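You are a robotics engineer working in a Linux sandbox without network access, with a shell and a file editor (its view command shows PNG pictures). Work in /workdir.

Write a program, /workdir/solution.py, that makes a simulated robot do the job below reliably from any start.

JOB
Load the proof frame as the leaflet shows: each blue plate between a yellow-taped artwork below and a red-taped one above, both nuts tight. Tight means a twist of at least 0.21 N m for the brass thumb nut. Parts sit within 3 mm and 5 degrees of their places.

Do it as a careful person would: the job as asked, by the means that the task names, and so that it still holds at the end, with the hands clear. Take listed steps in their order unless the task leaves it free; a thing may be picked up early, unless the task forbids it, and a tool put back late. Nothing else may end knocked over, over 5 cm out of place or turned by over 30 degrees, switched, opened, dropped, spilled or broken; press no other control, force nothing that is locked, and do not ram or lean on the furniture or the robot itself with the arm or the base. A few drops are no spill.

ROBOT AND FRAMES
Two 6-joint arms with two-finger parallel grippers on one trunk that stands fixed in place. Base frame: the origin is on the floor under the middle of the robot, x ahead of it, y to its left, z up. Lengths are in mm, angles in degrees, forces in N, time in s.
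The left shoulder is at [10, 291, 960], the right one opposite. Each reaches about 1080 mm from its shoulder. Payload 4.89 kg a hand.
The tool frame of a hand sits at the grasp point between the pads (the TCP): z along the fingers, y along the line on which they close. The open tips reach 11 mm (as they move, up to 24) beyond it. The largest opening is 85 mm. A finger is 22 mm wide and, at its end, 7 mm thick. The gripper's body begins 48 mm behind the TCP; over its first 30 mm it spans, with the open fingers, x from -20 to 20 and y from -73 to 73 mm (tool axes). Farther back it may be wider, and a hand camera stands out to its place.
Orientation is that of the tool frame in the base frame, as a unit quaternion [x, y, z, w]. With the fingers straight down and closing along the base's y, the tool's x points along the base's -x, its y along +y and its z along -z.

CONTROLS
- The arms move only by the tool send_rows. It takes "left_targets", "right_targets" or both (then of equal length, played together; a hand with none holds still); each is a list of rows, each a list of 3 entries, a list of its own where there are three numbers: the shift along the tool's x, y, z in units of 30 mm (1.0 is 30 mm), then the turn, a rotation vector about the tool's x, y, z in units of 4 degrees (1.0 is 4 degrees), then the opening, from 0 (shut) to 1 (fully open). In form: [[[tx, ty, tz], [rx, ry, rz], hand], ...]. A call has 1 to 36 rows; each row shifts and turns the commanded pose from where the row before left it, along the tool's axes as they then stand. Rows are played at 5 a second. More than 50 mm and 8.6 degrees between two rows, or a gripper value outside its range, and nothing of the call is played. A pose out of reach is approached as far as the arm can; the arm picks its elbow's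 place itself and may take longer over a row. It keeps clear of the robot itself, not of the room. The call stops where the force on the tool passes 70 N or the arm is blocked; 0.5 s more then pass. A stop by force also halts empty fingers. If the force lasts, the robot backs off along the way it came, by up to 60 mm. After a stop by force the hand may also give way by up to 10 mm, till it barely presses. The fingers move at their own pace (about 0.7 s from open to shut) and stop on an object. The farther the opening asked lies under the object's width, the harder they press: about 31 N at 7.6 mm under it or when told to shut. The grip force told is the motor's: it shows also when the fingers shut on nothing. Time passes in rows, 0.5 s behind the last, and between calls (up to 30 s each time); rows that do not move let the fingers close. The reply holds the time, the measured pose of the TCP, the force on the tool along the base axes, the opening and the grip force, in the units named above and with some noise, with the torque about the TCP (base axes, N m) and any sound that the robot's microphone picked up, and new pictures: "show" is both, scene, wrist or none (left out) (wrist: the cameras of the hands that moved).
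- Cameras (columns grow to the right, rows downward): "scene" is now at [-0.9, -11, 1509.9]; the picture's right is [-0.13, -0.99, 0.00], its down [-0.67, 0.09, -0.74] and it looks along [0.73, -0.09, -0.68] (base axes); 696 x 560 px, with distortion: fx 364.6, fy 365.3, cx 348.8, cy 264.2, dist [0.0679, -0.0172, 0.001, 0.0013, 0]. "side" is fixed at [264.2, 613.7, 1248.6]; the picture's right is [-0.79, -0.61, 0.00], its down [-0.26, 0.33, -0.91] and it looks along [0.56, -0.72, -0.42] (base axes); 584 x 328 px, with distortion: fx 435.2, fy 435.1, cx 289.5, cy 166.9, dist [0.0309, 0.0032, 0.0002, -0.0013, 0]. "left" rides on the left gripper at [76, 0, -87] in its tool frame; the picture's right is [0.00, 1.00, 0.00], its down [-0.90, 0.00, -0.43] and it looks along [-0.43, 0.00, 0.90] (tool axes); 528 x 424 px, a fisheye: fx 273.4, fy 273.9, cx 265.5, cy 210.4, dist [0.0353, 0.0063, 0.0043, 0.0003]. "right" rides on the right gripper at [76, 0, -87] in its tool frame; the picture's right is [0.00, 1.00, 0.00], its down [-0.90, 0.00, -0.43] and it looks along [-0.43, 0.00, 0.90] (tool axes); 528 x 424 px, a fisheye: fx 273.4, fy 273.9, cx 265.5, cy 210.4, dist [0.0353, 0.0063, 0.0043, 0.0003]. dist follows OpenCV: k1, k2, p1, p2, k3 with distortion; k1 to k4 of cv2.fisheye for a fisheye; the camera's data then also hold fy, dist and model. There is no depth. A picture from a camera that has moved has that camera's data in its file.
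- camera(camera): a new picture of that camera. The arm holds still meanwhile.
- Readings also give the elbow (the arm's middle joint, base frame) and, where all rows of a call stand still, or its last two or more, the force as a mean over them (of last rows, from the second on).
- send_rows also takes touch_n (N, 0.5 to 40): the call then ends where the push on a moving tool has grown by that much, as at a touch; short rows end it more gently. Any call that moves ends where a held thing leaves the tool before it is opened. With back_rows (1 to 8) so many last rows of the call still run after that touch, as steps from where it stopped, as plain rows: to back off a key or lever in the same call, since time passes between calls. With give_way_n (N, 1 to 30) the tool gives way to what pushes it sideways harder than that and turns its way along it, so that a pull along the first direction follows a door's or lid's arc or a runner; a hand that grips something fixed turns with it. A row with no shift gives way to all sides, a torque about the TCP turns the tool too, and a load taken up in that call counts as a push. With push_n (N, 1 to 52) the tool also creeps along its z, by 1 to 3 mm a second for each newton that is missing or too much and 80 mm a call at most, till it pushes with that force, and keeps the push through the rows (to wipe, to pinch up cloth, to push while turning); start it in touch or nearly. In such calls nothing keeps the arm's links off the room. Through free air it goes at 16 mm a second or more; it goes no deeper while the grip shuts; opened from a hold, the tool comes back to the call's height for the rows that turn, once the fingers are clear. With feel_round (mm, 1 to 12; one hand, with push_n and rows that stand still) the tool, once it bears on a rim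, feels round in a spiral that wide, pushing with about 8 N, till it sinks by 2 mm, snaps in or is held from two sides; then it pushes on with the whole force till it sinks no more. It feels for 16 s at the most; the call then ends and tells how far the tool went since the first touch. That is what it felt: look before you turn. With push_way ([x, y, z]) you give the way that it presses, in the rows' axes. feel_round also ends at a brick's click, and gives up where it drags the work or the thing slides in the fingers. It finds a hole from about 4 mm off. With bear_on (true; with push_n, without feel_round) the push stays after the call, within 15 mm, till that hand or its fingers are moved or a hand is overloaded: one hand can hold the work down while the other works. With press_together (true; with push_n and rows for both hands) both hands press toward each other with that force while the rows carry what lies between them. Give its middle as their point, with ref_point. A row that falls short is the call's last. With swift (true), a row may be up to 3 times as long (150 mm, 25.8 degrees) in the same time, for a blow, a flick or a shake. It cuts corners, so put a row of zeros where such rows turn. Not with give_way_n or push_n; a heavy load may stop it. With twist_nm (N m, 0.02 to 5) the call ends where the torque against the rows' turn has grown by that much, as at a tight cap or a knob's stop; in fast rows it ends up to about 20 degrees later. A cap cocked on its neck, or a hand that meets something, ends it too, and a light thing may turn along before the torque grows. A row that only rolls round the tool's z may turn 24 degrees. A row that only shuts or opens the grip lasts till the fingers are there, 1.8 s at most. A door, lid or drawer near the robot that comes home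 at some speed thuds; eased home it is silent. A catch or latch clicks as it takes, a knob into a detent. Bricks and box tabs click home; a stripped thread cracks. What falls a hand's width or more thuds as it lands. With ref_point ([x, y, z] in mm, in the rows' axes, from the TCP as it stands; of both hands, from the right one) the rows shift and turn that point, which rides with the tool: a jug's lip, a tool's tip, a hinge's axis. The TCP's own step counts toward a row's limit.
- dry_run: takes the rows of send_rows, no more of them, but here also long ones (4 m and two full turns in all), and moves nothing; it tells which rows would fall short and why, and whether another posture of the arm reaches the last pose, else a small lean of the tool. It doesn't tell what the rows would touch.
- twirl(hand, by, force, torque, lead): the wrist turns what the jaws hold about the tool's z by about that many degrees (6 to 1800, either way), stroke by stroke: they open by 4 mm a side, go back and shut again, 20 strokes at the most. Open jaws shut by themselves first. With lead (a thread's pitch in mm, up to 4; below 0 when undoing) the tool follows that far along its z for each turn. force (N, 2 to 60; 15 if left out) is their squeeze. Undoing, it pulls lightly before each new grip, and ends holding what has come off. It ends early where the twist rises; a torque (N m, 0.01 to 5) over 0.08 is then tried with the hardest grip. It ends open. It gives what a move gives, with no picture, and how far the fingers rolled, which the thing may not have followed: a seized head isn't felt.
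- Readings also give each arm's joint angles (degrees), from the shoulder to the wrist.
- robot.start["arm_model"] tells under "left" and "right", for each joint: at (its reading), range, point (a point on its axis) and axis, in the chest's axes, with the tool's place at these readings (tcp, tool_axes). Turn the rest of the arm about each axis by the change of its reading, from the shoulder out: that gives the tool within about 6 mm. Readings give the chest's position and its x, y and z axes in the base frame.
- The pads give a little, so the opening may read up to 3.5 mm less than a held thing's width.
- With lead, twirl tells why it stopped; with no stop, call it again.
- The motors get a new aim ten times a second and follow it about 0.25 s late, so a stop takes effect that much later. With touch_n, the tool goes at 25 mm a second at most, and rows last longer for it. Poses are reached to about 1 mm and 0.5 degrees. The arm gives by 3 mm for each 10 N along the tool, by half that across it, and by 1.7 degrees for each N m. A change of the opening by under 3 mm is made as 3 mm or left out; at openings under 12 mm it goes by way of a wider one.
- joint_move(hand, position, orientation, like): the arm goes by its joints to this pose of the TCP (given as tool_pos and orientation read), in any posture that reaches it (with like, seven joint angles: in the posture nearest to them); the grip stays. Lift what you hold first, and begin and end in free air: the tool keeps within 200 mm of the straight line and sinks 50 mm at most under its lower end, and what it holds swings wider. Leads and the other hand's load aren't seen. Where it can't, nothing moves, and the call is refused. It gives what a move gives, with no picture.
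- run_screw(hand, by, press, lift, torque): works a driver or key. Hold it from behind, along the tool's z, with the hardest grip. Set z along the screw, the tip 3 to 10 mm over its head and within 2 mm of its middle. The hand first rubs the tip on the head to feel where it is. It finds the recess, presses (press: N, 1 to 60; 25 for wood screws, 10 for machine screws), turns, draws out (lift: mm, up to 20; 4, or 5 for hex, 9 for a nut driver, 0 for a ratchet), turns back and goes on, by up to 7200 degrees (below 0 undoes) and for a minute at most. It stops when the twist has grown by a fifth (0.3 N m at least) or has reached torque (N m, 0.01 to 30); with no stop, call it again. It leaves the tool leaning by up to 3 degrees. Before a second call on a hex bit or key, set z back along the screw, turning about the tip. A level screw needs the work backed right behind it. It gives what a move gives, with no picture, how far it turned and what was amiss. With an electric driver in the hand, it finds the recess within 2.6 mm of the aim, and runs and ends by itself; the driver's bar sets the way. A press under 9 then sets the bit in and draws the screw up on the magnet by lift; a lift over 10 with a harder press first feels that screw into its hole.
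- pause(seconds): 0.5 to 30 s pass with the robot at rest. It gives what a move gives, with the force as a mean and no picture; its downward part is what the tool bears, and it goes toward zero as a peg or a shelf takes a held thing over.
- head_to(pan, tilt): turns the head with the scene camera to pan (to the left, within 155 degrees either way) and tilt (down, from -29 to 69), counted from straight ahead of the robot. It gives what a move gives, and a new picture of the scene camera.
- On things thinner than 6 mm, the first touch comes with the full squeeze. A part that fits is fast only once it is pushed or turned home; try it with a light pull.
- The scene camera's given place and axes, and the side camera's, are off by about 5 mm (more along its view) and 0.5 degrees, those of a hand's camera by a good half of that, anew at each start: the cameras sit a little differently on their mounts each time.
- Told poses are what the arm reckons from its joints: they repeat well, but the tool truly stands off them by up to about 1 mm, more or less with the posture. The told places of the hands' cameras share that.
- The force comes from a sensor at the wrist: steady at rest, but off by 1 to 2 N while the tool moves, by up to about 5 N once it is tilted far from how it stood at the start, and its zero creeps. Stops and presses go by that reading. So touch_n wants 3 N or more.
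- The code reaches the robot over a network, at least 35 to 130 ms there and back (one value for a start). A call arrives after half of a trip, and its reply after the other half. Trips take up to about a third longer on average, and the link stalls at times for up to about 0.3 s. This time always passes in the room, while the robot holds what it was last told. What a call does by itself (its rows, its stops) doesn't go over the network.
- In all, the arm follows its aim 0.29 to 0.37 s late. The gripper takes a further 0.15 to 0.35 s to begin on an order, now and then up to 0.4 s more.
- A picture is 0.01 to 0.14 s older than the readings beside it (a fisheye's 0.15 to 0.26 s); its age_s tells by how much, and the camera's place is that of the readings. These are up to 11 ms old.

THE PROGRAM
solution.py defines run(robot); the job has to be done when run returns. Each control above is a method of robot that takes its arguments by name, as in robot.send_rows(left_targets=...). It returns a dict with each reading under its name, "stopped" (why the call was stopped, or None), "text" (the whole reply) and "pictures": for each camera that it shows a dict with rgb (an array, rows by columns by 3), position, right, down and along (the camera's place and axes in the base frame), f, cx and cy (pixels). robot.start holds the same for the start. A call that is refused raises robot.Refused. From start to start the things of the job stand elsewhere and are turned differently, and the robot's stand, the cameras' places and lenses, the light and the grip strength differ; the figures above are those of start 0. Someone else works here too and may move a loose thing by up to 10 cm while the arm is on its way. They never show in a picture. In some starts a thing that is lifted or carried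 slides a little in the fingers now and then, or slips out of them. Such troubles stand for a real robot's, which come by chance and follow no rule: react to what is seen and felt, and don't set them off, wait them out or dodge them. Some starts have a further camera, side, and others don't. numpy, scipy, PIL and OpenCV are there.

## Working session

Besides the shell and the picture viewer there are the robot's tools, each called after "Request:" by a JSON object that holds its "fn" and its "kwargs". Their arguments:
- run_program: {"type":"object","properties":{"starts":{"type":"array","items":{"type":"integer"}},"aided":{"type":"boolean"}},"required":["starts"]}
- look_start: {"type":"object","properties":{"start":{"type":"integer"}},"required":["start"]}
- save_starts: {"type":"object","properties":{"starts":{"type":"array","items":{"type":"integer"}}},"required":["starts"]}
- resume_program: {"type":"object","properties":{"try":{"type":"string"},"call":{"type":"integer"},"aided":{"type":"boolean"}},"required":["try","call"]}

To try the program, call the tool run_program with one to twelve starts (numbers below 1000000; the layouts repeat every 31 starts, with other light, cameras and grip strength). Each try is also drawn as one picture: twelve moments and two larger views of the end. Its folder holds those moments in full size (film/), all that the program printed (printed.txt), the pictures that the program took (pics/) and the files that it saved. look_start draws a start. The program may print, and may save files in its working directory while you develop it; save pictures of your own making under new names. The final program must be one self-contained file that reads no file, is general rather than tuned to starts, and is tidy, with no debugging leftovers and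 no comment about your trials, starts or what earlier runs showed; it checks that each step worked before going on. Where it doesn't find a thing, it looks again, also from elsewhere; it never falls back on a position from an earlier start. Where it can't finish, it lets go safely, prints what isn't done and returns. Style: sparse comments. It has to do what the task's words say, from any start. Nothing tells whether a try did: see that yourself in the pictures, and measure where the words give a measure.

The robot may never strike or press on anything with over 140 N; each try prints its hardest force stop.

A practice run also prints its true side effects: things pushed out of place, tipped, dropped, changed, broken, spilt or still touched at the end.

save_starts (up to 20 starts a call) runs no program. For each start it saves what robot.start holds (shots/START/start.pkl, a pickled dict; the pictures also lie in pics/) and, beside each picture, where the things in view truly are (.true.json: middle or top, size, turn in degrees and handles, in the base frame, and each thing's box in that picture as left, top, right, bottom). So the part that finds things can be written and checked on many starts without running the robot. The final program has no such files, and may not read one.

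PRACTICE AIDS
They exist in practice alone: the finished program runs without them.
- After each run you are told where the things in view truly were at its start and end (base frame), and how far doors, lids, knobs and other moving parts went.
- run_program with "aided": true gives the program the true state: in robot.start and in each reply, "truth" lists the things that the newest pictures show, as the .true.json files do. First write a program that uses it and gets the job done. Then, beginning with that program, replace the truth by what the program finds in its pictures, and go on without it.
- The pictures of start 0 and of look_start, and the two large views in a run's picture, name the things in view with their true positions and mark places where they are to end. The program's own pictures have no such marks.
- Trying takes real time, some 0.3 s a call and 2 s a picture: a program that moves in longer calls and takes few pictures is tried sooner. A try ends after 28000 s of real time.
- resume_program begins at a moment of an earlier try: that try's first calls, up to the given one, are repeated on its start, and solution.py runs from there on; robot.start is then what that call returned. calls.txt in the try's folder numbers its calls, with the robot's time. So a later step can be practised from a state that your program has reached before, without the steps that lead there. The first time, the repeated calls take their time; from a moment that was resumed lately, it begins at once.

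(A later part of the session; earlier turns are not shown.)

```bash
cd /workdir && ls && ls src runs && wc -l src/*.py && cat src/a_geom.py src/b_view.py
```

```text
build.py
crop.py
ds.py
dv.py
exp1.py
exp2.py
exp3.py
exp4.py
exp_common.py
fake.py
lib.py
lib0.py
mont.py
pics
runs
shots
solution.py
src
start0
t2.py
t_cal.py
t_find.py
tmp
truth.py
vt.py
runs:
002_start1
003_start0
004_start0
005_start0
006_start0
007_start0
007_start1
007_start11
007_start13
007_start3
007_start6
007_start7
007_start9
008_start0
009_start1
009_start11
009_start3
009_start6
009_start7
009_start9
010_start0
011_start0
012_start0
013_start0
014_start0

src:
a_geom.py
b_view.py
c_parts.py
d_arm.py
   78 src/a_geom.py
  201 src/b_view.py
  156 src/c_parts.py
  111 src/d_arm.py
  546 total
"""Loads the proof frame: meter, pins, artworks and plates, lid, thumb nuts."""
import copy
import functools
import itertools
import math

import cv2
import numpy as np
from scipy import ndimage
from scipy.optimize import least_squares
from scipy.spatial.transform import Rotation

HANDS = ('left', 'right')
SIDE = {'left': 1, 'right': -1}
UP = np.array([0., 0., 1.])
DOWN = np.diag([-1., 1., -1.])


# ---------------------------------------------------------------- geometry

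def turn(vector):
    return Rotation.from_rotvec(vector, degrees=True).as_matrix()


def turn_vector(R):
    return Rotation.from_matrix(R).as_rotvec(degrees=True)


def pose(p=(0, 0, 0), R=np.eye(3)):
    T = np.eye(4)
    T[:3, :3], T[:3, 3] = R, p
    return T


def flat(x, y, z, yaw=0.):
    return pose((x, y, z), turn([0, 0, yaw]))


def yaw_of(T):
    return np.degrees(np.arctan2(T[1, 0], T[0, 0]))


def tilt_of(T):
    return np.degrees(np.arccos(np.clip(T[2, 2], -1, 1)))


def wrap(angle):
    return (angle + 180) % 360 - 180


def apply(T, P):
    return np.asarray(P, float) @ T[:3, :3].T + T[:3, 3]


def inverse(T):
    return pose(-T[:3, :3].T @ T[:3, 3], T[:3, :3].T)


def nudge(T, step):
    """T shifted and turned along its own axes."""
    return T @ pose(step[:3], turn(step[3:6]))


def shifted(T, offset):
    return pose(T[:3, 3] + offset, T[:3, :3])


def raised(T, height):
    return shifted(T, height * UP)


def norm(v):
    return np.linalg.norm(v, axis=-1)


def apart(A, B):
    return norm(A[:2, 3] - B[:2, 3])


# ---------------------------------------------------------------- pictures

def tip_length(opening):
    """How far the fingertips reach beyond the TCP."""
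    return np.interp(opening, [0, 15, 29, 40, 56, 70, 85], [23.8, 24.2, 23.5, 22.5, 19.8, 16.2, 10.9])


def gripper_blocks(opening):
    """The gripper as blocks (the four corners of one end, then of the other) in the tool frame."""
    tip, w = tip_length(opening), opening / 2

    def block(*levels):
        return [(sx * x, y, z) for x, ys, z in levels for sx in (-1, 1) for y in ys]

    blocks = [block((15, (-38, 38), -56), (37, (-38, 38), -70)), block((37, (-38, 38), -70), (38, (-42, 42), -140))]
    for s in (-1, 1):
        blocks.append(block((11, (s * w, s * (w + 7)), tip), (11, (s * w, s * (w + 7)), tip - 18)))
        blocks.append(block((11, (s * w, s * (w + 7)), tip - 18), (14, (s * w, s * (w + 22)), tip - 40)))
        blocks.append(block((16, (s * (w + 1), s * (w + 24)), tip - 41), (20, (s * 10, s * (45 + w * .6)), -66)))
    return [np.array(b, float) for b in blocks]


class View:
    """A picture, the pose of its camera and the pixels that show the room."""

    def __init__(self, picture, tool=None, mount=None, opening=85):
        self.f = np.array([picture['f'], picture['fy']])
        self.centre = np.array([picture['cx'], picture['cy']])
        self.dist = np.array(picture['dist'], float)
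        self.fisheye = picture['model'] == 'fisheye'
        self.tool = tool
        self.T = camera_pose(picture) if tool is None else tool @ mount
        rgb = picture['rgb'].astype(np.float32)
        v, u = np.indices(rgb.shape[:2])
        self.mask = np.hypot(u - self.centre[0], v - self.centre[1]) < .575 * rgb.shape[1]
        self.mask[:3], self.mask[-3:], self.mask[:, :3], self.mask[:, -3:] = False, False, False, False
        if tool is not None:
            self.mask = self.without([apply(tool, block) for block in gripper_blocks(opening)], 4).mask
        self.rgb = rgb / self.white(rgb)

    def without(self, blocks, margin=2):
        """This view with blocks blanked out."""
        hidden = np.zeros(self.mask.shape, np.uint8)
        for corners in blocks:
            steps = np.linspace(0, 1, 2 + int(np.ptp(corners, axis=0).max() / 20))
            for pair in zip(steps, steps[1:]):
                piece = np.vstack([corners[:4] + s * (corners[4:] - corners[:4]) for s in pair])
                uv = self.project((piece[:, None] + piece[None]).reshape(-1, 3) / 2)
                cv2.fillConvexPoly(hidden, cv2.convexHull(uv.round().astype(np.int32)), 1)
        view = copy.copy(self)
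        view.mask = self.mask & (cv2.dilate(hidden, np.ones((2 * margin + 1,) * 2, np.uint8)) == 0)
        return view

    def white(self, rgb):
        """The colour of the pale surfaces, which make up most of a picture."""
        seen = rgb[self.mask][::7] + 1
        level = seen.mean(1)
        pale = (level > np.percentile(level, 45)) & (np.ptp(seen, axis=1) < .35 * level)
        return np.median(seen[pale] if pale.sum() > 50 else seen, axis=0)

    def pixels(self, c):
        d = self.dist
        if self.fisheye:
            r = np.hypot(c[..., 0], c[..., 1]) + 1e-9
            a = np.arctan2(r, c[..., 2])
            q = a * a
            xy = c[..., :2] * (a * (1 + q * (d[0] + q * (d[1] + q * (d[2] + q * d[3])))) / r)[..., None]
        else:
            x, y = np.moveaxis(np.clip(c[..., :2] / np.maximum(c[..., 2:], 1), -1.7, 1.7), -1, 0)
            q = x * x + y * y
            k = 1 + q * (d[0] + q * (d[1] + q * d[4]))
            xy = np.stack([x * k + 2 * d[2] * x * y + d[3] * (q + 2 * x * x),
                           y * k + 2 * d[3] * x * y + d[2] * (q + 2 * y * y)], -1)
        return xy * self.f + self.centre

    def project(self, P):
        return self.pixels(apply(inverse(self.T), P))

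    def read(self, uv, image=None):
        """Values at pixel positions (rows x columns x 2), and whether they show the room."""
        uv = np.ascontiguousarray(uv, np.float32)
        values = cv2.remap(self.rgb if image is None else image, uv, None, cv2.INTER_LINEAR)
        return values, cv2.remap(self.mask.view(np.uint8), uv, None, cv2.INTER_NEAREST) > 0

    def colours(self, P):
        values, seen = self.read(self.project(P)[None])
        return values[0], seen[0]


def camera_pose(picture):
    axes = np.array([picture['right'], picture['down'], picture['along']], float).T
    return pose(picture['position'], Rotation.from_matrix(axes).as_matrix())


# ---------------------------------------------------------------- fitting outlines

# An outline is an array with a row for each edge point: place (3), outward normal (3),
# colour weights that are higher inside than outside (3), height of the wall below (or, if negative, above) the edge.
BRIGHT = np.array([1., 1., 1.]) / 3
DARK = -BRIGHT


def line(a, b, tone, wall=0., step=3.):
    """An edge from a to b with the inside on its left."""
    a, b = np.array(a, float), np.array(b, float)
    n = max(2, int(norm(b - a) / step))
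    P = a + np.linspace(1.5, norm(b - a) - 1.5, n)[:, None] * (b - a) / norm(b - a)
    out = np.cross(b - a, UP) / norm(b - a)
    return np.hstack([P, np.tile(np.r_[out, tone, wall], (n, 1))])


def rectangle(x0, x1, y0, y1, z, tone, wall=0., step=3.):
    corners = [(x0, y0, z), (x1, y0, z), (x1, y1, z), (x0, y1, z)]
    return np.vstack([line(a, b, tone, wall, step) for a, b in zip(corners, corners[1:] + corners[:1])])


def circle(x, y, z, r, tone, wall=0., count=24, span=(0, 360)):
    a = np.radians(np.linspace(*span, count, endpoint=False))
    out = np.stack([np.cos(a), np.sin(a), 0 * a], 1)
    return np.hstack([[x, y, z] + r * out, out, np.tile(np.r_[tone, wall], (count, 1))])


def find_edges(view, T, outline, reach, least=.025):
    """Where the outline's edges are in the picture: rows used, pixels, normals, and how many were in view."""
    P, out = outline[:, :3], outline[:, 3:6]
    uv = view.project(apply(T, P))
    along = view.project(apply(T, P + np.cross(UP, out) * .2)) - uv
    along /= norm(along)[:, None] + 1e-9
    normal = along[:, ::-1] * [1, -1]
    normal *= np.sign(((view.project(apply(T, P + out * .2)) - uv) * normal).sum(1))[:, None]
    wall = ((view.project(apply(T, P - UP * outline[:, 9:10])) - uv) * normal).sum(1)
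    offsets = np.arange(-reach - 1.5, reach + 1.6, .5)
    grid = uv[:, None] + offsets[:, None] * normal[:, None]
    strips = [view.read(grid + k * along[:, None]) for k in (-1, 0, 1)]
    profile = sum((values * outline[:, None, 6:9]).sum(2) for values, _ in strips) / 3
    middle = len(offsets) // 2
    seen = strips[1][1][:, middle - 3:middle + 4].all(1)
    seen &= (wall < .4) | ((wall > 3.5) & (outline[:, 6:9].sum(1) > .5))
    slope = -ndimage.gaussian_filter1d(profile, 1.3, axis=1, order=1, mode='nearest') * 2
    slope[~ndimage.binary_erosion(strips[1][1], np.ones((1, 5)), border_value=1)] = 0
    peaks = (slope[:, 1:-1] >= slope[:, :-2]) & (slope[:, 1:-1] > slope[:, 2:])
    merit = np.where(peaks, slope[:, 1:-1], 0) * np.exp(-(offsets[1:-1] / (reach + 1)) ** 2)
    best = merit.argmax(1) + 1
    rows = np.arange(len(P))
    a, b, c = (slope[rows, best + k] for k in (-1, 0, 1))
    shift = offsets[best] + .25 * (a - c) / np.minimum(a - 2 * b + c, -1e-9)
    used = seen & (merit.max(1) > 0) & (b > least)
    return used, (uv + shift[:, None] * normal)[used], normal[used], seen.sum()


def fit(views, T, outline, free=(0, 1, 5), reaches=(8, 4, 2), slack=(30, 30, 30, 15, 15, 15), least=.35):
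    """Moves T along its free axes until the outline lies on the pictures' edges.

    Returns the pose and the share of the edge points in view that agree with it."""
    free, start = list(free), T
    slack = np.array(slack, float)[free]

    def moved(x):
        step = np.zeros(6)
        step[free] = x
        return nudge(start, step)

    x, share = np.zeros(len(free)), 0.
    for reach in reaches:
        found = [(v, *find_edges(v, moved(x), outline, reach)) for v in views]

        def misfit(x):
            T = moved(x)
            return np.concatenate([((v.project(apply(T, outline[used, :3])) - uv) * normal).sum(1)
                                   for v, used, uv, normal, _ in found] + [x / slack])

        result = least_squares(misfit, x, loss='cauchy', f_scale=reach / 5, max_nfev=15)
        x = result.x
        in_view = sum(f[4] for f in found)
        share = (np.abs(result.fun[:-len(x)]) < .8).sum() / max(in_view, least * len(outline))
    return moved(x), share


def calibrate(views, mount, T, outline):
    """Fits the camera's mount on the hand together with the pose of a level thing seen from several sides."""
    slack = np.array([4, 4, 3, .4, .4, .4, 30, 30, 2, 15])

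    def moved(x):
        for v in views:
            v.T = v.tool @ nudge(mount, x)
        return nudge(T, [*x[6:9], 0, 0, x[9]])

    x = np.zeros(10)
    for reach in (10, 6, 3, 2):
        found = [(v, *find_edges(v, moved(x), outline, reach)) for v in views]

        def misfit(x):
            thing = moved(x)
            return np.concatenate([((v.project(apply(thing, outline[used, :3])) - uv) * normal).sum(1)
                                   for v, used, uv, normal, _ in found] + [x / slack])

        result = least_squares(misfit, x, loss='cauchy', f_scale=reach / 5, max_nfev=15)
        x = result.x
    return nudge(mount, x), moved(x), (np.abs(result.fun) < .8).sum() / max(sum(f[4] for f in found), 200)
```

```bash
cd /workdir && cat src/c_parts.py src/d_arm.py
```

```text
# ---------------------------------------------------------------- the parts

# A part's frame lies under its middle: x along its length, y toward its register holes.
PEDESTALS = (-95., 95.)
PIN_HOLES = (-156., -34., 34., 156.)
STUDS = (-182., 182.)
SOCKETS = (-67.5, -22.5, 22.5, 67.5)
HOLE_Y, FLOOR, DECK, STUD_TOP, RAIL_TOP = 16., 12.5, 29., 61., 14.
LAYERS = ('yellow', 'blue', 'red')
SIZE = {'yellow': (140, 56, 3), 'blue': (140, 56, 1), 'red': (140, 56, 3), 'lid': (394, 56, 8),
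        'pin': (8, 8, 34), 'meter': (31.5, 31.5, 21), 'nut': (28.5, 28.5, 15)}
ROUND = ('pin', 'meter', 'nut')
NAME = {'yellow': 'yellow-taped artwork', 'blue': 'blue plate', 'red': 'red-taped artwork', 'lid': 'lid',
        'pin': 'register pin', 'meter': 'light meter', 'nut': 'thumb nut'}

WARM = np.array([.55, 0, -.55])
DECKS = [np.vstack([rectangle(x - 70.1, x + 70.1, -24.1, 24.1, DECK, BRIGHT, 16)]
                   + [circle(x + side, HOLE_Y, DECK, 3.9, DARK, -18) for side in (-61, 61)]) for x in PEDESTALS]
RIM = np.vstack([rectangle(-204.9, 204.9, -47.9, 47.9, 11.9, DARK, 12, 5),
                 rectangle(-55.2, 55.2, -46.1, -31.8, 13.3, BRIGHT, step=2)])
ARTWORK = np.vstack([rectangle(x - 9.1, x + 9.1, -28.3, 9.1, 2.7, WARM) for x in (-61.1, 61.1)]
                    + [circle(x, 0, 3, r, tone, span=(-135, 145))
                       for x in (-25.5, 25.5) for r, tone in ((21.9, DARK), (16.2, BRIGHT))])
OUTLINE = {
    'base': np.vstack(DECKS + [RIM]),
    'yellow': ARTWORK,
    'red': ARTWORK,
    'blue': np.vstack([rectangle(-70, 70, -28, 28, .8, -WARM)]
                      + [circle(x, HOLE_Y, .8, 4.25, WARM, count=20) for x in (-61, 61)]),
    'lid': np.vstack([rectangle(-196.8, 196.8, -28.1, 28.1, z, DARK, wall, 4) for z, wall in ((8, 8), (.3, -8))]
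                     + [circle(x, 0, 8, 4.5, DARK, count=12) for x in STUDS]),
    'nut': np.vstack([circle(0, 0, 15, 14.05, WARM, 10, 36), circle(0, 0, 5.2, 14.05, WARM, -10, 36),
                      circle(0, 0, 15, 4.1, DARK, count=12)]),
    'meter': np.vstack([circle(0, 0, 20.2, 15.75, WARM, 20, 36), circle(0, 0, 1, 15.75, WARM, -20, 36),
                        circle(0, 0, 21.2, 10.8, -WARM), circle(0, 0, 21.2, 5.1, BRIGHT, count=16)]),
    'holder': np.vstack([rectangle(-79.8, 79.8, -12.45, 12.45, 12.1, BRIGHT, 12)]
                        + [circle(x, 0, 12.1, 4.6, DARK, -22) for x in SOCKETS]),
}

RAILS = np.array([(x, y, 10) for x in range(-138, 139, 6) for y in (-40, 40)] + [(130, y, 8) for y in range(-30, 31, 4)])

# Solid shapes, as boxes (x0, x1, y0, y1, z0, z1).
SOLID = {kind: [(-l / 2, l / 2, -w / 2, w / 2, 0, h)] for kind, (l, w, h) in SIZE.items()}
SOLID['base'] = ([(-205, 205, -48, 48, 0, 13), (-20, 20, -20, 20, 0, 21)]
                 + [(x - 70, x + 70, -24, 24, 0, DECK) for x in PEDESTALS]
                 + [(x - 12, x + 12, -20, 20, 0, 35) for x in STUDS] + [(x - 4, x + 4, -4, 4, 0, STUD_TOP) for x in STUDS])
SOLID['rack'] = [(-139, 139, y - 5, y + 5, 0, RAIL_TOP) for y in (-40, 40)] + [(125, 135, -35, 35, 0, 12)]
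SOLID['stand'] = [(x - 5, x + 5, -42, 42, 0, RAIL_TOP) for x in (-130, 130)] + [(-125, 125, -5, 5, 0, 6)]
SOLID['holder'] = [(-80, 80, -12.5, 12.5, 0, 12)]
SOLID['leaflet'] = [(-215, 215, 0, 330, -40, 0)]
LEAFLET_BEHIND_STAND = pose((0, 48, 0), turn([54, 0, 0]))


class Thing:
    def __init__(self, kind, T, placed=False):
        self.kind, self.T, self.placed = kind, T, placed

    def blocks(self):
        return [apply(self.T, list(itertools.product(box[:2], box[2:4], box[4:]))) for box in SOLID[self.kind]]


def hide(view, things):
    return view.without([block for thing in things for block in thing.blocks()])


# ---------------------------------------------------------------- finding parts

def search(view, model, level, centre, extent, count=4, yaws=(0, 360), cell=2.):
    """The level poses around centre that match best. The model is an outline, or points on dark stripes."""
    size = norm(model[:, :2]).max()
    points = model[::max(1, len(model) // 150)]
    pad = int(size / cell) + 2
    nx, ny = (int(e / cell) for e in np.broadcast_to(extent, 2))
    X, Y = np.meshgrid(centre[0] + cell * np.arange(-nx - pad, nx + pad + 1),
                       centre[1] + cell * np.arange(-ny - pad, ny + pad + 1))

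    @functools.cache
    def plane(height):
        colour, seen = view.read(view.project(np.stack([X, Y, 0 * X + level + height], -1)))
        return colour, cv2.erode(seen.view(np.uint8), np.ones((3, 3))).astype(np.float32)

    @functools.cache
    def stripes(height):
        colour, seen = plane(height)
        grey = cv2.GaussianBlur(colour.mean(2), (0, 0), 2 / cell)
        around = cv2.morphologyEx(grey, cv2.MORPH_CLOSE, np.ones((int(15 / cell) * 2 + 1,) * 2))
        return (np.minimum(3 * (around - grey) / (around + .05), 1.4) - .4) * seen

    @functools.cache
    def edges(height, tone, direction):
        colour, seen = plane(height)
        smooth = cv2.GaussianBlur(colour @ np.float32(tone), (0, 0), .8)
        gx, gy = (cv2.Sobel(smooth, -1, *d) / -8 for d in ((1, 0), (0, 1)))
        a = np.float32(direction * np.pi / 8)
        match = (np.maximum(gx * np.cos(a) + gy * np.sin(a), 0) / (np.hypot(gx, gy) + .03)) ** 2 * seen
        return cv2.blur(cv2.dilate(match, np.ones((3, 3))), (2, 2)) + match - .4 * seen

    best = np.zeros((2 * ny + 1, 2 * nx + 1), np.float32)
    best_yaw = best.copy()
    for yaw in np.arange(*yaws, np.degrees(2 * cell / size)):
        R = turn([0, 0, yaw])
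        score = np.zeros_like(best)
        for point, (i, j, _) in zip(points, (points[:, :3] @ R.T / cell).round().astype(int) + pad):
            height = 6 * round(point[2] / 6)
            if len(point) == 3:
                response = stripes(height)
            else:
                direction = round((math.degrees(math.atan2(point[4], point[3])) + yaw) / 22.5) % 16
                response = edges(height, tuple(point[6:9]), direction)
            score += response[j:j + 2 * ny + 1, i:i + 2 * nx + 1]
        best_yaw[score > best] = yaw
        best = np.maximum(best, score)
    found = []
    for _ in range(count):
        j, i = np.unravel_index(best.argmax(), best.shape)
        if best[j, i] < .1 * len(points):
            break
        found.append(flat(centre[0] + cell * (i - nx), centre[1] + cell * (j - ny), level, best_yaw[j, i]))
        cv2.circle(best, (int(i), int(j)), int(min(size, 25) / cell), 0, -1)
    return found


def colour_fits(view, kind, T):
    """Tells yellow tape from red, and brass from orange."""
    if kind in ('yellow', 'red'):
        spots = [(x, y, 2.7) for x in (-67, -55, 55, 67) for y in (-24, -10, 5)]
    elif kind in ('nut', 'meter'):
        spots = circle(0, 0, SIZE[kind][2], 13 if kind == 'meter' else 9, DARK)[:, :3]
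    else:
        return True
    colours, seen = view.colours(apply(T, spots))
    if not seen.any():
        return False
    r, g, b = np.median(colours[seen], axis=0)
    return r - b > .08 and (g - b > .55 * (r - b)) == (kind in ('yellow', 'nut'))


def refit(views, kind, T, reaches=(8, 4, 2)):
    """The pose of a part that is near T, and how well it fits (0 to 1)."""
    free = range(6) if kind in LAYERS else (0, 1) if kind in ROUND else (0, 1, 5)
    T, share = fit(views, T, OUTLINE[kind], free, reaches)
    return T, share * colour_fits(views[-1], kind, T)


def find(view, kind, level, centre, extent, count=3, least=.6, cell=2.):
    """The parts of a kind that the picture shows around centre, best first."""
    yaws = (0, 1) if kind in ROUND else (0, 180) if kind in ('lid', 'holder', 'base', 'blue') else (0, 360)
    found = []
    for T in search(view, OUTLINE[kind], level, centre, extent, count, yaws, cell):
        ways = [T, T @ flat(0, 0, 0, 180)] if kind in ('base', 'blue') else [T]
        T, share = max((refit([view], kind, way, (5, 3, 2)) for way in ways), key=lambda f: f[1])
        if share > least and all(apart(T, other) > 12 for other, _ in found):
            found.append((T, share))
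    return sorted(found, key=lambda f: -f[1])


# ---------------------------------------------------------------- arms

class Trouble(Exception):
    """A step went wrong and may be tried again."""


def leaning(lean):
    """The turn that tips the wrist toward the horizontal vector lean by its length in degrees."""
    return turn([-lean[1], lean[0], 0])


def hand_pose(p, yaw=0., lean=(0, 0)):
    """At yaw 0 the jaws close along y and the camera is on the robot's side."""
    return pose(p, leaning(lean) @ turn([0, 0, yaw]) @ DOWN)


def yaw_and_lean(T):
    back = -T[:3, 2]
    lean = back[:2] / (norm(back[:2]) + 1e-12) * np.degrees(np.arccos(np.clip(back[2], -1, 1)))
    return yaw_of(leaning(lean).T @ T[:3, :3] @ DOWN), lean


def wrist_of(T):
    return T[..., :3, 3] - 242 * T[..., :3, 2]


def spare_reach(hand, T):
    """How much farther the elbow could stretch at these tool poses."""
    d = wrist_of(T) - [60, 420 * SIDE[hand], 960]
    heading = np.arctan2(d[..., 1], d[..., 0]) + SIDE[hand] * np.arcsin(134 / np.maximum(norm(d[..., :2]), 135))
    ahead = np.stack([np.cos(heading), np.sin(heading), 0 * heading], -1)
    link = np.cross(np.cross(UP, ahead), T[..., :3, 2])
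    link *= (np.sign((link * ahead).sum(-1)) / norm(link))[..., None]
    d = d - 100 * link
    return 812 - np.hypot((d * ahead).sum(-1), d[..., 2])


class Arm:
    def __init__(self, robot, hand):
        self.robot, self.hand = robot, hand
        self.update(robot.start)
        self.aim = self.T
        self.asked = min(self.opening, 85.)
        self.mount = inverse(self.T) @ camera_pose(robot.start['pictures'][hand])

    def update(self, reply):
        def reading(name):
            return reply[f'{self.hand}_{name}']

        self.T = pose(reading('tool_pos'), Rotation.from_quat(reading('orientation')).as_matrix())
        self.force = np.array(reply.get(f'{self.hand}_mean force') or reading('force'), float)
        self.opening, self.squeeze = reading('opening'), reading('gripper_force')
        self.stopped, self.text = reply.get('stopped'), reply.get('text', '')

    def command(self, name, **arguments):
        self.update(getattr(self.robot, name)(**arguments))
        self.aim = self.T

    def play(self, poses, **options):
        """Sends the poses as rows. True if they ran to their end."""
        for first in range(0, len(poses), 36):
            rows, aim = [], self.aim
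            for T in poses[first:first + 36]:
                step = inverse(aim) @ T
                rows.append([list(step[:3, 3] / 30), list(turn_vector(step[:3, :3]) / 4), self.asked / 85])
                aim = T
            self.command('send_rows', **{self.hand + '_targets': rows}, **options)
            if self.stopped:
                return False
            if 'push_n' not in options and 'give_way_n' not in options:
                self.aim = aim
        return True

    def path(self, goals, step=40., angle=8.):
        """Poses through the goals, with the wrist never rolling through its back side."""
        poses, start = [], self.aim
        for goal in goals:
            (yaw0, lean0), (yaw1, lean1) = yaw_and_lean(start), yaw_and_lean(goal)
            shift = goal[:3, 3] - start[:3, 3]
            n = int(max(norm(shift) / step, (abs(yaw1 - yaw0) + norm(lean1 - lean0)) / angle)) + 1
            poses += [hand_pose(start[:3, 3] + s * shift, yaw0 + s * (yaw1 - yaw0), lean0 + s * (lean1 - lean0))
                      for s in np.arange(1, n + 1) / n]
            start = goal
        return poses

    def move(self, *goals, opening=None, step=40., angle=8., rest=0):
        """A move through free air."""
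        if opening is not None:
            self.asked = float(np.clip(opening, 0, 85))
        if not self.play(self.path(goals, step, angle) + [goals[-1]] * rest):
            raise Trouble(f'the {self.hand} arm was stopped: {self.stopped}')
        error = inverse(self.aim) @ self.T
        share = 1. if norm(error[:3, 3]) > 3 else .25
        self.aim = nudge(self.aim, share * np.r_[error[:3, 3], turn_vector(error[:3, :3])])

    def feel(self, goal, force=4., step=3.):
        """A slow move that ends at a touch. True if it touched."""
        return not self.play(self.path([goal], step, 2.), touch_n=force)

    def grip(self, opening, rows=3):
        self.asked = float(np.clip(opening, 0, 85))
        self.play([self.aim] * rows)

    def press(self, force, rows=6, **options):
        self.play([self.aim] * rows, push_n=force, **options)

    def look(self):
        picture = self.robot.camera(camera=self.hand)['pictures'][self.hand]
        return View(picture, self.T, self.mount, self.opening)
```

```bash
cd /workdir && cat dv.py ds.py truth.py fake.py mont.py build.py t_find.py
```

```text
import subprocess,importlib,sys,numpy as np,cv2,pickle,glob
subprocess.run([sys.executable,'build.py','lib.py'])
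from lib import *
import lib,ds
np.set_printoptions(precision=2,suppress=True,linewidth=200)
def toolpose(r,h): return pose(r[h+'_tool_pos'],Rotation.from_quat(r[h+'_orientation']).as_matrix())
def truth(d):
    T=d['truth']; return T['things'] if isinstance(T,dict) else T
def alltruth(k):
    from truth import things
    return things(k)
def mounts(D):
    M={}
    for h in HANDS:
        d=[d for d in D if d['hand']==h][0]; M[h]=inverse(toolpose(d['read'],h))@camera_pose(d['pic'])
    return M
def mkview(d,M):
    h=d['hand']
    if h is None: return View(d['pic'])
    return View(d['pic'],toolpose(d['read'],h),M[h],d['read'][h+'_opening'])
def img(v,gain=170): return np.clip(v.rgb*gain,0,255).astype(np.uint8)
def draw(v,items,s=2,mask=True,crop=None):
    im=img(v)
    if mask:
        e=v.mask^ndimage.binary_erosion(v.mask); im[e]=(0,255,0)
    im=cv2.resize(im,None,fx=s,fy=s,interpolation=cv2.INTER_CUBIC)
    for T,o in items:
        for u in v.project(apply(T,o[:,:3])):
            q=((u+.5)*s-.5)
            if np.abs(q).max()<5000: cv2.circle(im,(int(round(q[0])),int(round(q[1]))),1,(255,0,255),-1)
    if crop is not None:
        c=(v.project(np.array(crop[0],float))*s).astype(int); r=crop[1]*s
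        im=cv2.copyMakeBorder(im,4*r,4*r,4*r,4*r,cv2.BORDER_CONSTANT); c=np.clip(c,-3*r,np.array(im.shape[1::-1])-5*r)+4*r
        im=im[c[1]-r:c[1]+r,c[0]-r:c[0]+r]
    return im
def rectify(v,T,w,h,res=.25,gain=170):
    X,Y=np.meshgrid(np.arange(-w/2,w/2,res),np.arange(h/2,-h/2,-res))
    val,seen=v.read(v.project(apply(T,np.stack([X,Y,0*X],-1))))
    return np.clip(val*gain,0,255).astype(np.uint8),seen
def calibrated(k):
    import os
    D=ds.load(k); f=f'tmp/cal{k}.pkl'
    if not os.path.exists(f):
        M=mounts(D); b=[t for t in alltruth(k) if 'base' in t['name']][0]; B={}
        for h in HANDS:
            V=[mkview(d,M) for d in D if d['hand']==h and d['tag']=='cal']
            M[h],B[h],_=calibrate(V,M[h],flat(*b["centre"][:2],740,b["yaw"]),BASE)
        pickle.dump((M,B),open(f,'wb'))
    M,B=pickle.load(open(f,'rb'))
    return D,M,B
def grid(im,w,h,res,g=10):
    im=im.copy()
    for x in np.arange(-(w//2//g)*g,w/2,g):
        for y in np.arange(-(h//2//g)*g,h/2,g):
            cv2.circle(im,(int(round((x+w/2)/res)),int(round((h/2-y)/res))),1,(255,0,255) if (x or y) else (0,255,0),-1)
    return im
KS=(0,1,3,6,7,9,11)
def geofit(cases,make,p0,reaches=(4,2,1.5),free=()):
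    """cases: list of (views,T); make(p)->outline of constant length"""
    p=np.array(p0,float); Ts=[T for V,T in cases]; n=len(p); free=list(free); m=len(free)
    x=np.r_[p,np.zeros(m*len(cases))]
    def P(x,i):
        s=np.zeros(6); s[free]=x[n+i*m:n+i*m+m]; return nudge(Ts[i],s)
    for reach in reaches:
        O=make(x[:n]); F=[(i,v,*find_edges(v,P(x,i),O,reach)) for i,(V,T) in enumerate(cases) for v in V]
        def mis(x):
            O=make(x[:n]); PP=[P(x,i) for i in range(len(cases))]
            return np.concatenate([((v.project(apply(PP[i],O[u,:3]))-uv)*nn).sum(1) for i,v,u,uv,nn,_ in F]+[(x[:n]-p)*.05])
        r=least_squares(mis,x,loss='cauchy',f_scale=.4,max_nfev=12); x=r.x
    print('geo',x[:n],'rms',np.median(np.abs(r.fun)).round(3),'n',len(r.fun))
    return x[:n],[P(x,i) for i in range(len(cases))]
def rectn(x0,x1,y0,y1,z,tone,wall,nx,ny):
    out=[]
    c=[(x0,y0,z),(x1,y0,z),(x1,y1,z),(x0,y1,z)]
    for a,b,n in zip(c,c[1:]+c[:1],(nx,ny,nx,ny)):
        out.append(line(a,b,tone,wall,norm(np.subtract(a,b))/(n+.5)))
    return np.vstack(out)
import pickle,glob,numpy as np
from PIL import Image, ImageDraw
def load(k):
    f=(glob.glob(f'runs/008_start{k}/data.pkl')+glob.glob(f'runs/009_start{k}/data.pkl'))[0]
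    return pickle.load(open(f,'rb'))
def mont(ims,out,cols=3,labels=None,s=1):
    ims=[Image.fromarray(np.ascontiguousarray(i)) for i in ims]
    if s!=1: ims=[i.resize((int(i.width*s),int(i.height*s)),Image.LANCZOS) for i in ims]
    w=max(i.width for i in ims); h=max(i.height for i in ims)
    M=Image.new('RGB',(w*cols,h*((len(ims)+cols-1)//cols)))
    for k,i in enumerate(ims):
        if labels: ImageDraw.Draw(i).text((3,3),str(labels[k]),fill=(255,0,255))
        M.paste(i,((k%cols)*w,(k//cols)*h))
    M.save(out)
import json,pickle
def things(s):
    T={}
    for c in ['scene','left','right','side']:
        try: d=json.load(open(f'shots/{s}/pics/000_{c}.true.json'))
        except: continue
        for t in d['things']:
            T[(t['name'],tuple(t['centre']))]=t
    return [T[k] for k in sorted(T)]
import numpy as np, pickle, json
from scipy.spatial.transform import Rotation as Rot
from truth import things
class Fake:
    class Refused(Exception): pass
    def __init__(s,k):
        s.start=pickle.load(open(f'shots/{k}/start.pkl','rb')); s.start['truth']=things(k); s.st=dict(s.start)
    def send_rows(s,**kw):
        for h in ('left','right'):
            rows=kw.get(h+'_targets')
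            if not rows: continue
            assert len(rows)<=36
            p=np.array(s.st[h+'_tool_pos'],float);R=Rot.from_quat(s.st[h+'_orientation']).as_matrix()
            for t,r,o in rows:
                p=p+R@np.array(t)*30; R=R@Rot.from_rotvec(np.array(r)*4,degrees=True).as_matrix()
            s.st[h+'_tool_pos']=list(p); s.st[h+'_orientation']=list(Rot.from_matrix(R).as_quat())
        s.st['stopped']=None
        return dict(s.st)
    def camera(s,camera): return dict(pictures={camera:s.start['pictures'][camera]},truth=[])
import sys, numpy as np
from PIL import Image
out=sys.argv[1]; cols=int(sys.argv[2]); s=float(sys.argv[3]); rot=int(sys.argv[4]); fs=sys.argv[5:]
ims=[Image.open(f).convert('RGB').rotate(rot) for f in fs]
ims=[i.resize((int(i.width*s),int(i.height*s)),Image.LANCZOS) for i in ims]
w=max(i.width for i in ims); h=max(i.height for i in ims)
M=Image.new('RGB',(w*cols,h*((len(ims)+cols-1)//cols)))
for k,i in enumerate(ims): M.paste(i,((k%cols)*w,(k//cols)*h))
M.save(out)
import glob,sys
out=sys.argv[1] if len(sys.argv)>1 else 'solution.py'
extra=sys.argv[2:]
open(out,'w').write(''.join(open(f).read() for f in sorted(glob.glob('src/[a-z]_*.py'))+extra).rstrip()+'\n')
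from dv import *
import time
key={'yellow':'yellow','red':'red-t','blue':'blue','nut':'nut','meter':'meter','lid':'lid','base':'base'}
def report(kind,F,k,z):
    tr=[t for t in alltruth(k) if key.get(kind,'##') in t['name']]
    lid=[t for t in alltruth(k) if 'lid' in t['name']][0]['centre']
    if kind=='holder': tr=[dict(centre=[lid[0]-240,lid[1]+110,0],yaw=90,foot_top_z=[740])]
    if kind=='rack': tr=[dict(centre=[lid[0]-135,lid[1]+s*335,0],yaw=0,foot_top_z=[740]) for s in (-1,1)]
    o=[]
    for T,sh in F:
        t=min(tr,key=lambda t:norm(T[:2,3]-t['centre'][:2])); d=T[:2,3]-t['centre'][:2]
        dy=0 if kind in ROUND else wrap(yaw_of(T)-t['yaw'])
        if kind in('lid','holder'): dy=wrap(2*dy)/2
        o.append(f"({d[0]:.0f},{d[1]:.0f},{T[2,3]-t['foot_top_z'][0]:.0f},{dy:.0f}d,t{tilt_of(T):.0f} s{sh:.2f})")
    return kind+' '+' '.join(o)
if __name__=='__main__':
  for k in KS:
    D,M,B=calibrated(k); z=B['right'][2,3]; t0=time.time()
    F=find(mkview(D[0],M),'base',740,(800,-100),(250,500),2,.3,3); print(k,'scene',report('base',F,k,z),round(time.time()-t0,1))
    S=[mkview(d,M) for d in D if d['tag']=='survey']; c=B['right'][:2,3]
    t0=time.time()
    print('  ',' | '.join(report(kind,find(S[1],kind,z+(14 if kind=='lid' else 0),c,(260,330),n,.3),k,z) for kind,n in (('base',1),('lid',3),('holder',2),('nut',3),('meter',2))),round(time.time()-t0,1))
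    for v,s in ((S[0],-1),(S[2],1)):
        t0=time.time()
        print('  ',' | '.join(report(kind,find(v,kind,z+(0 if kind=='rack' else 8),c+[0,335*s],(250,170),n,.3),k,z) for kind,n in (('rack',2),('yellow',3),('blue',2),('red',3))),round(time.time()-t0,1))
```

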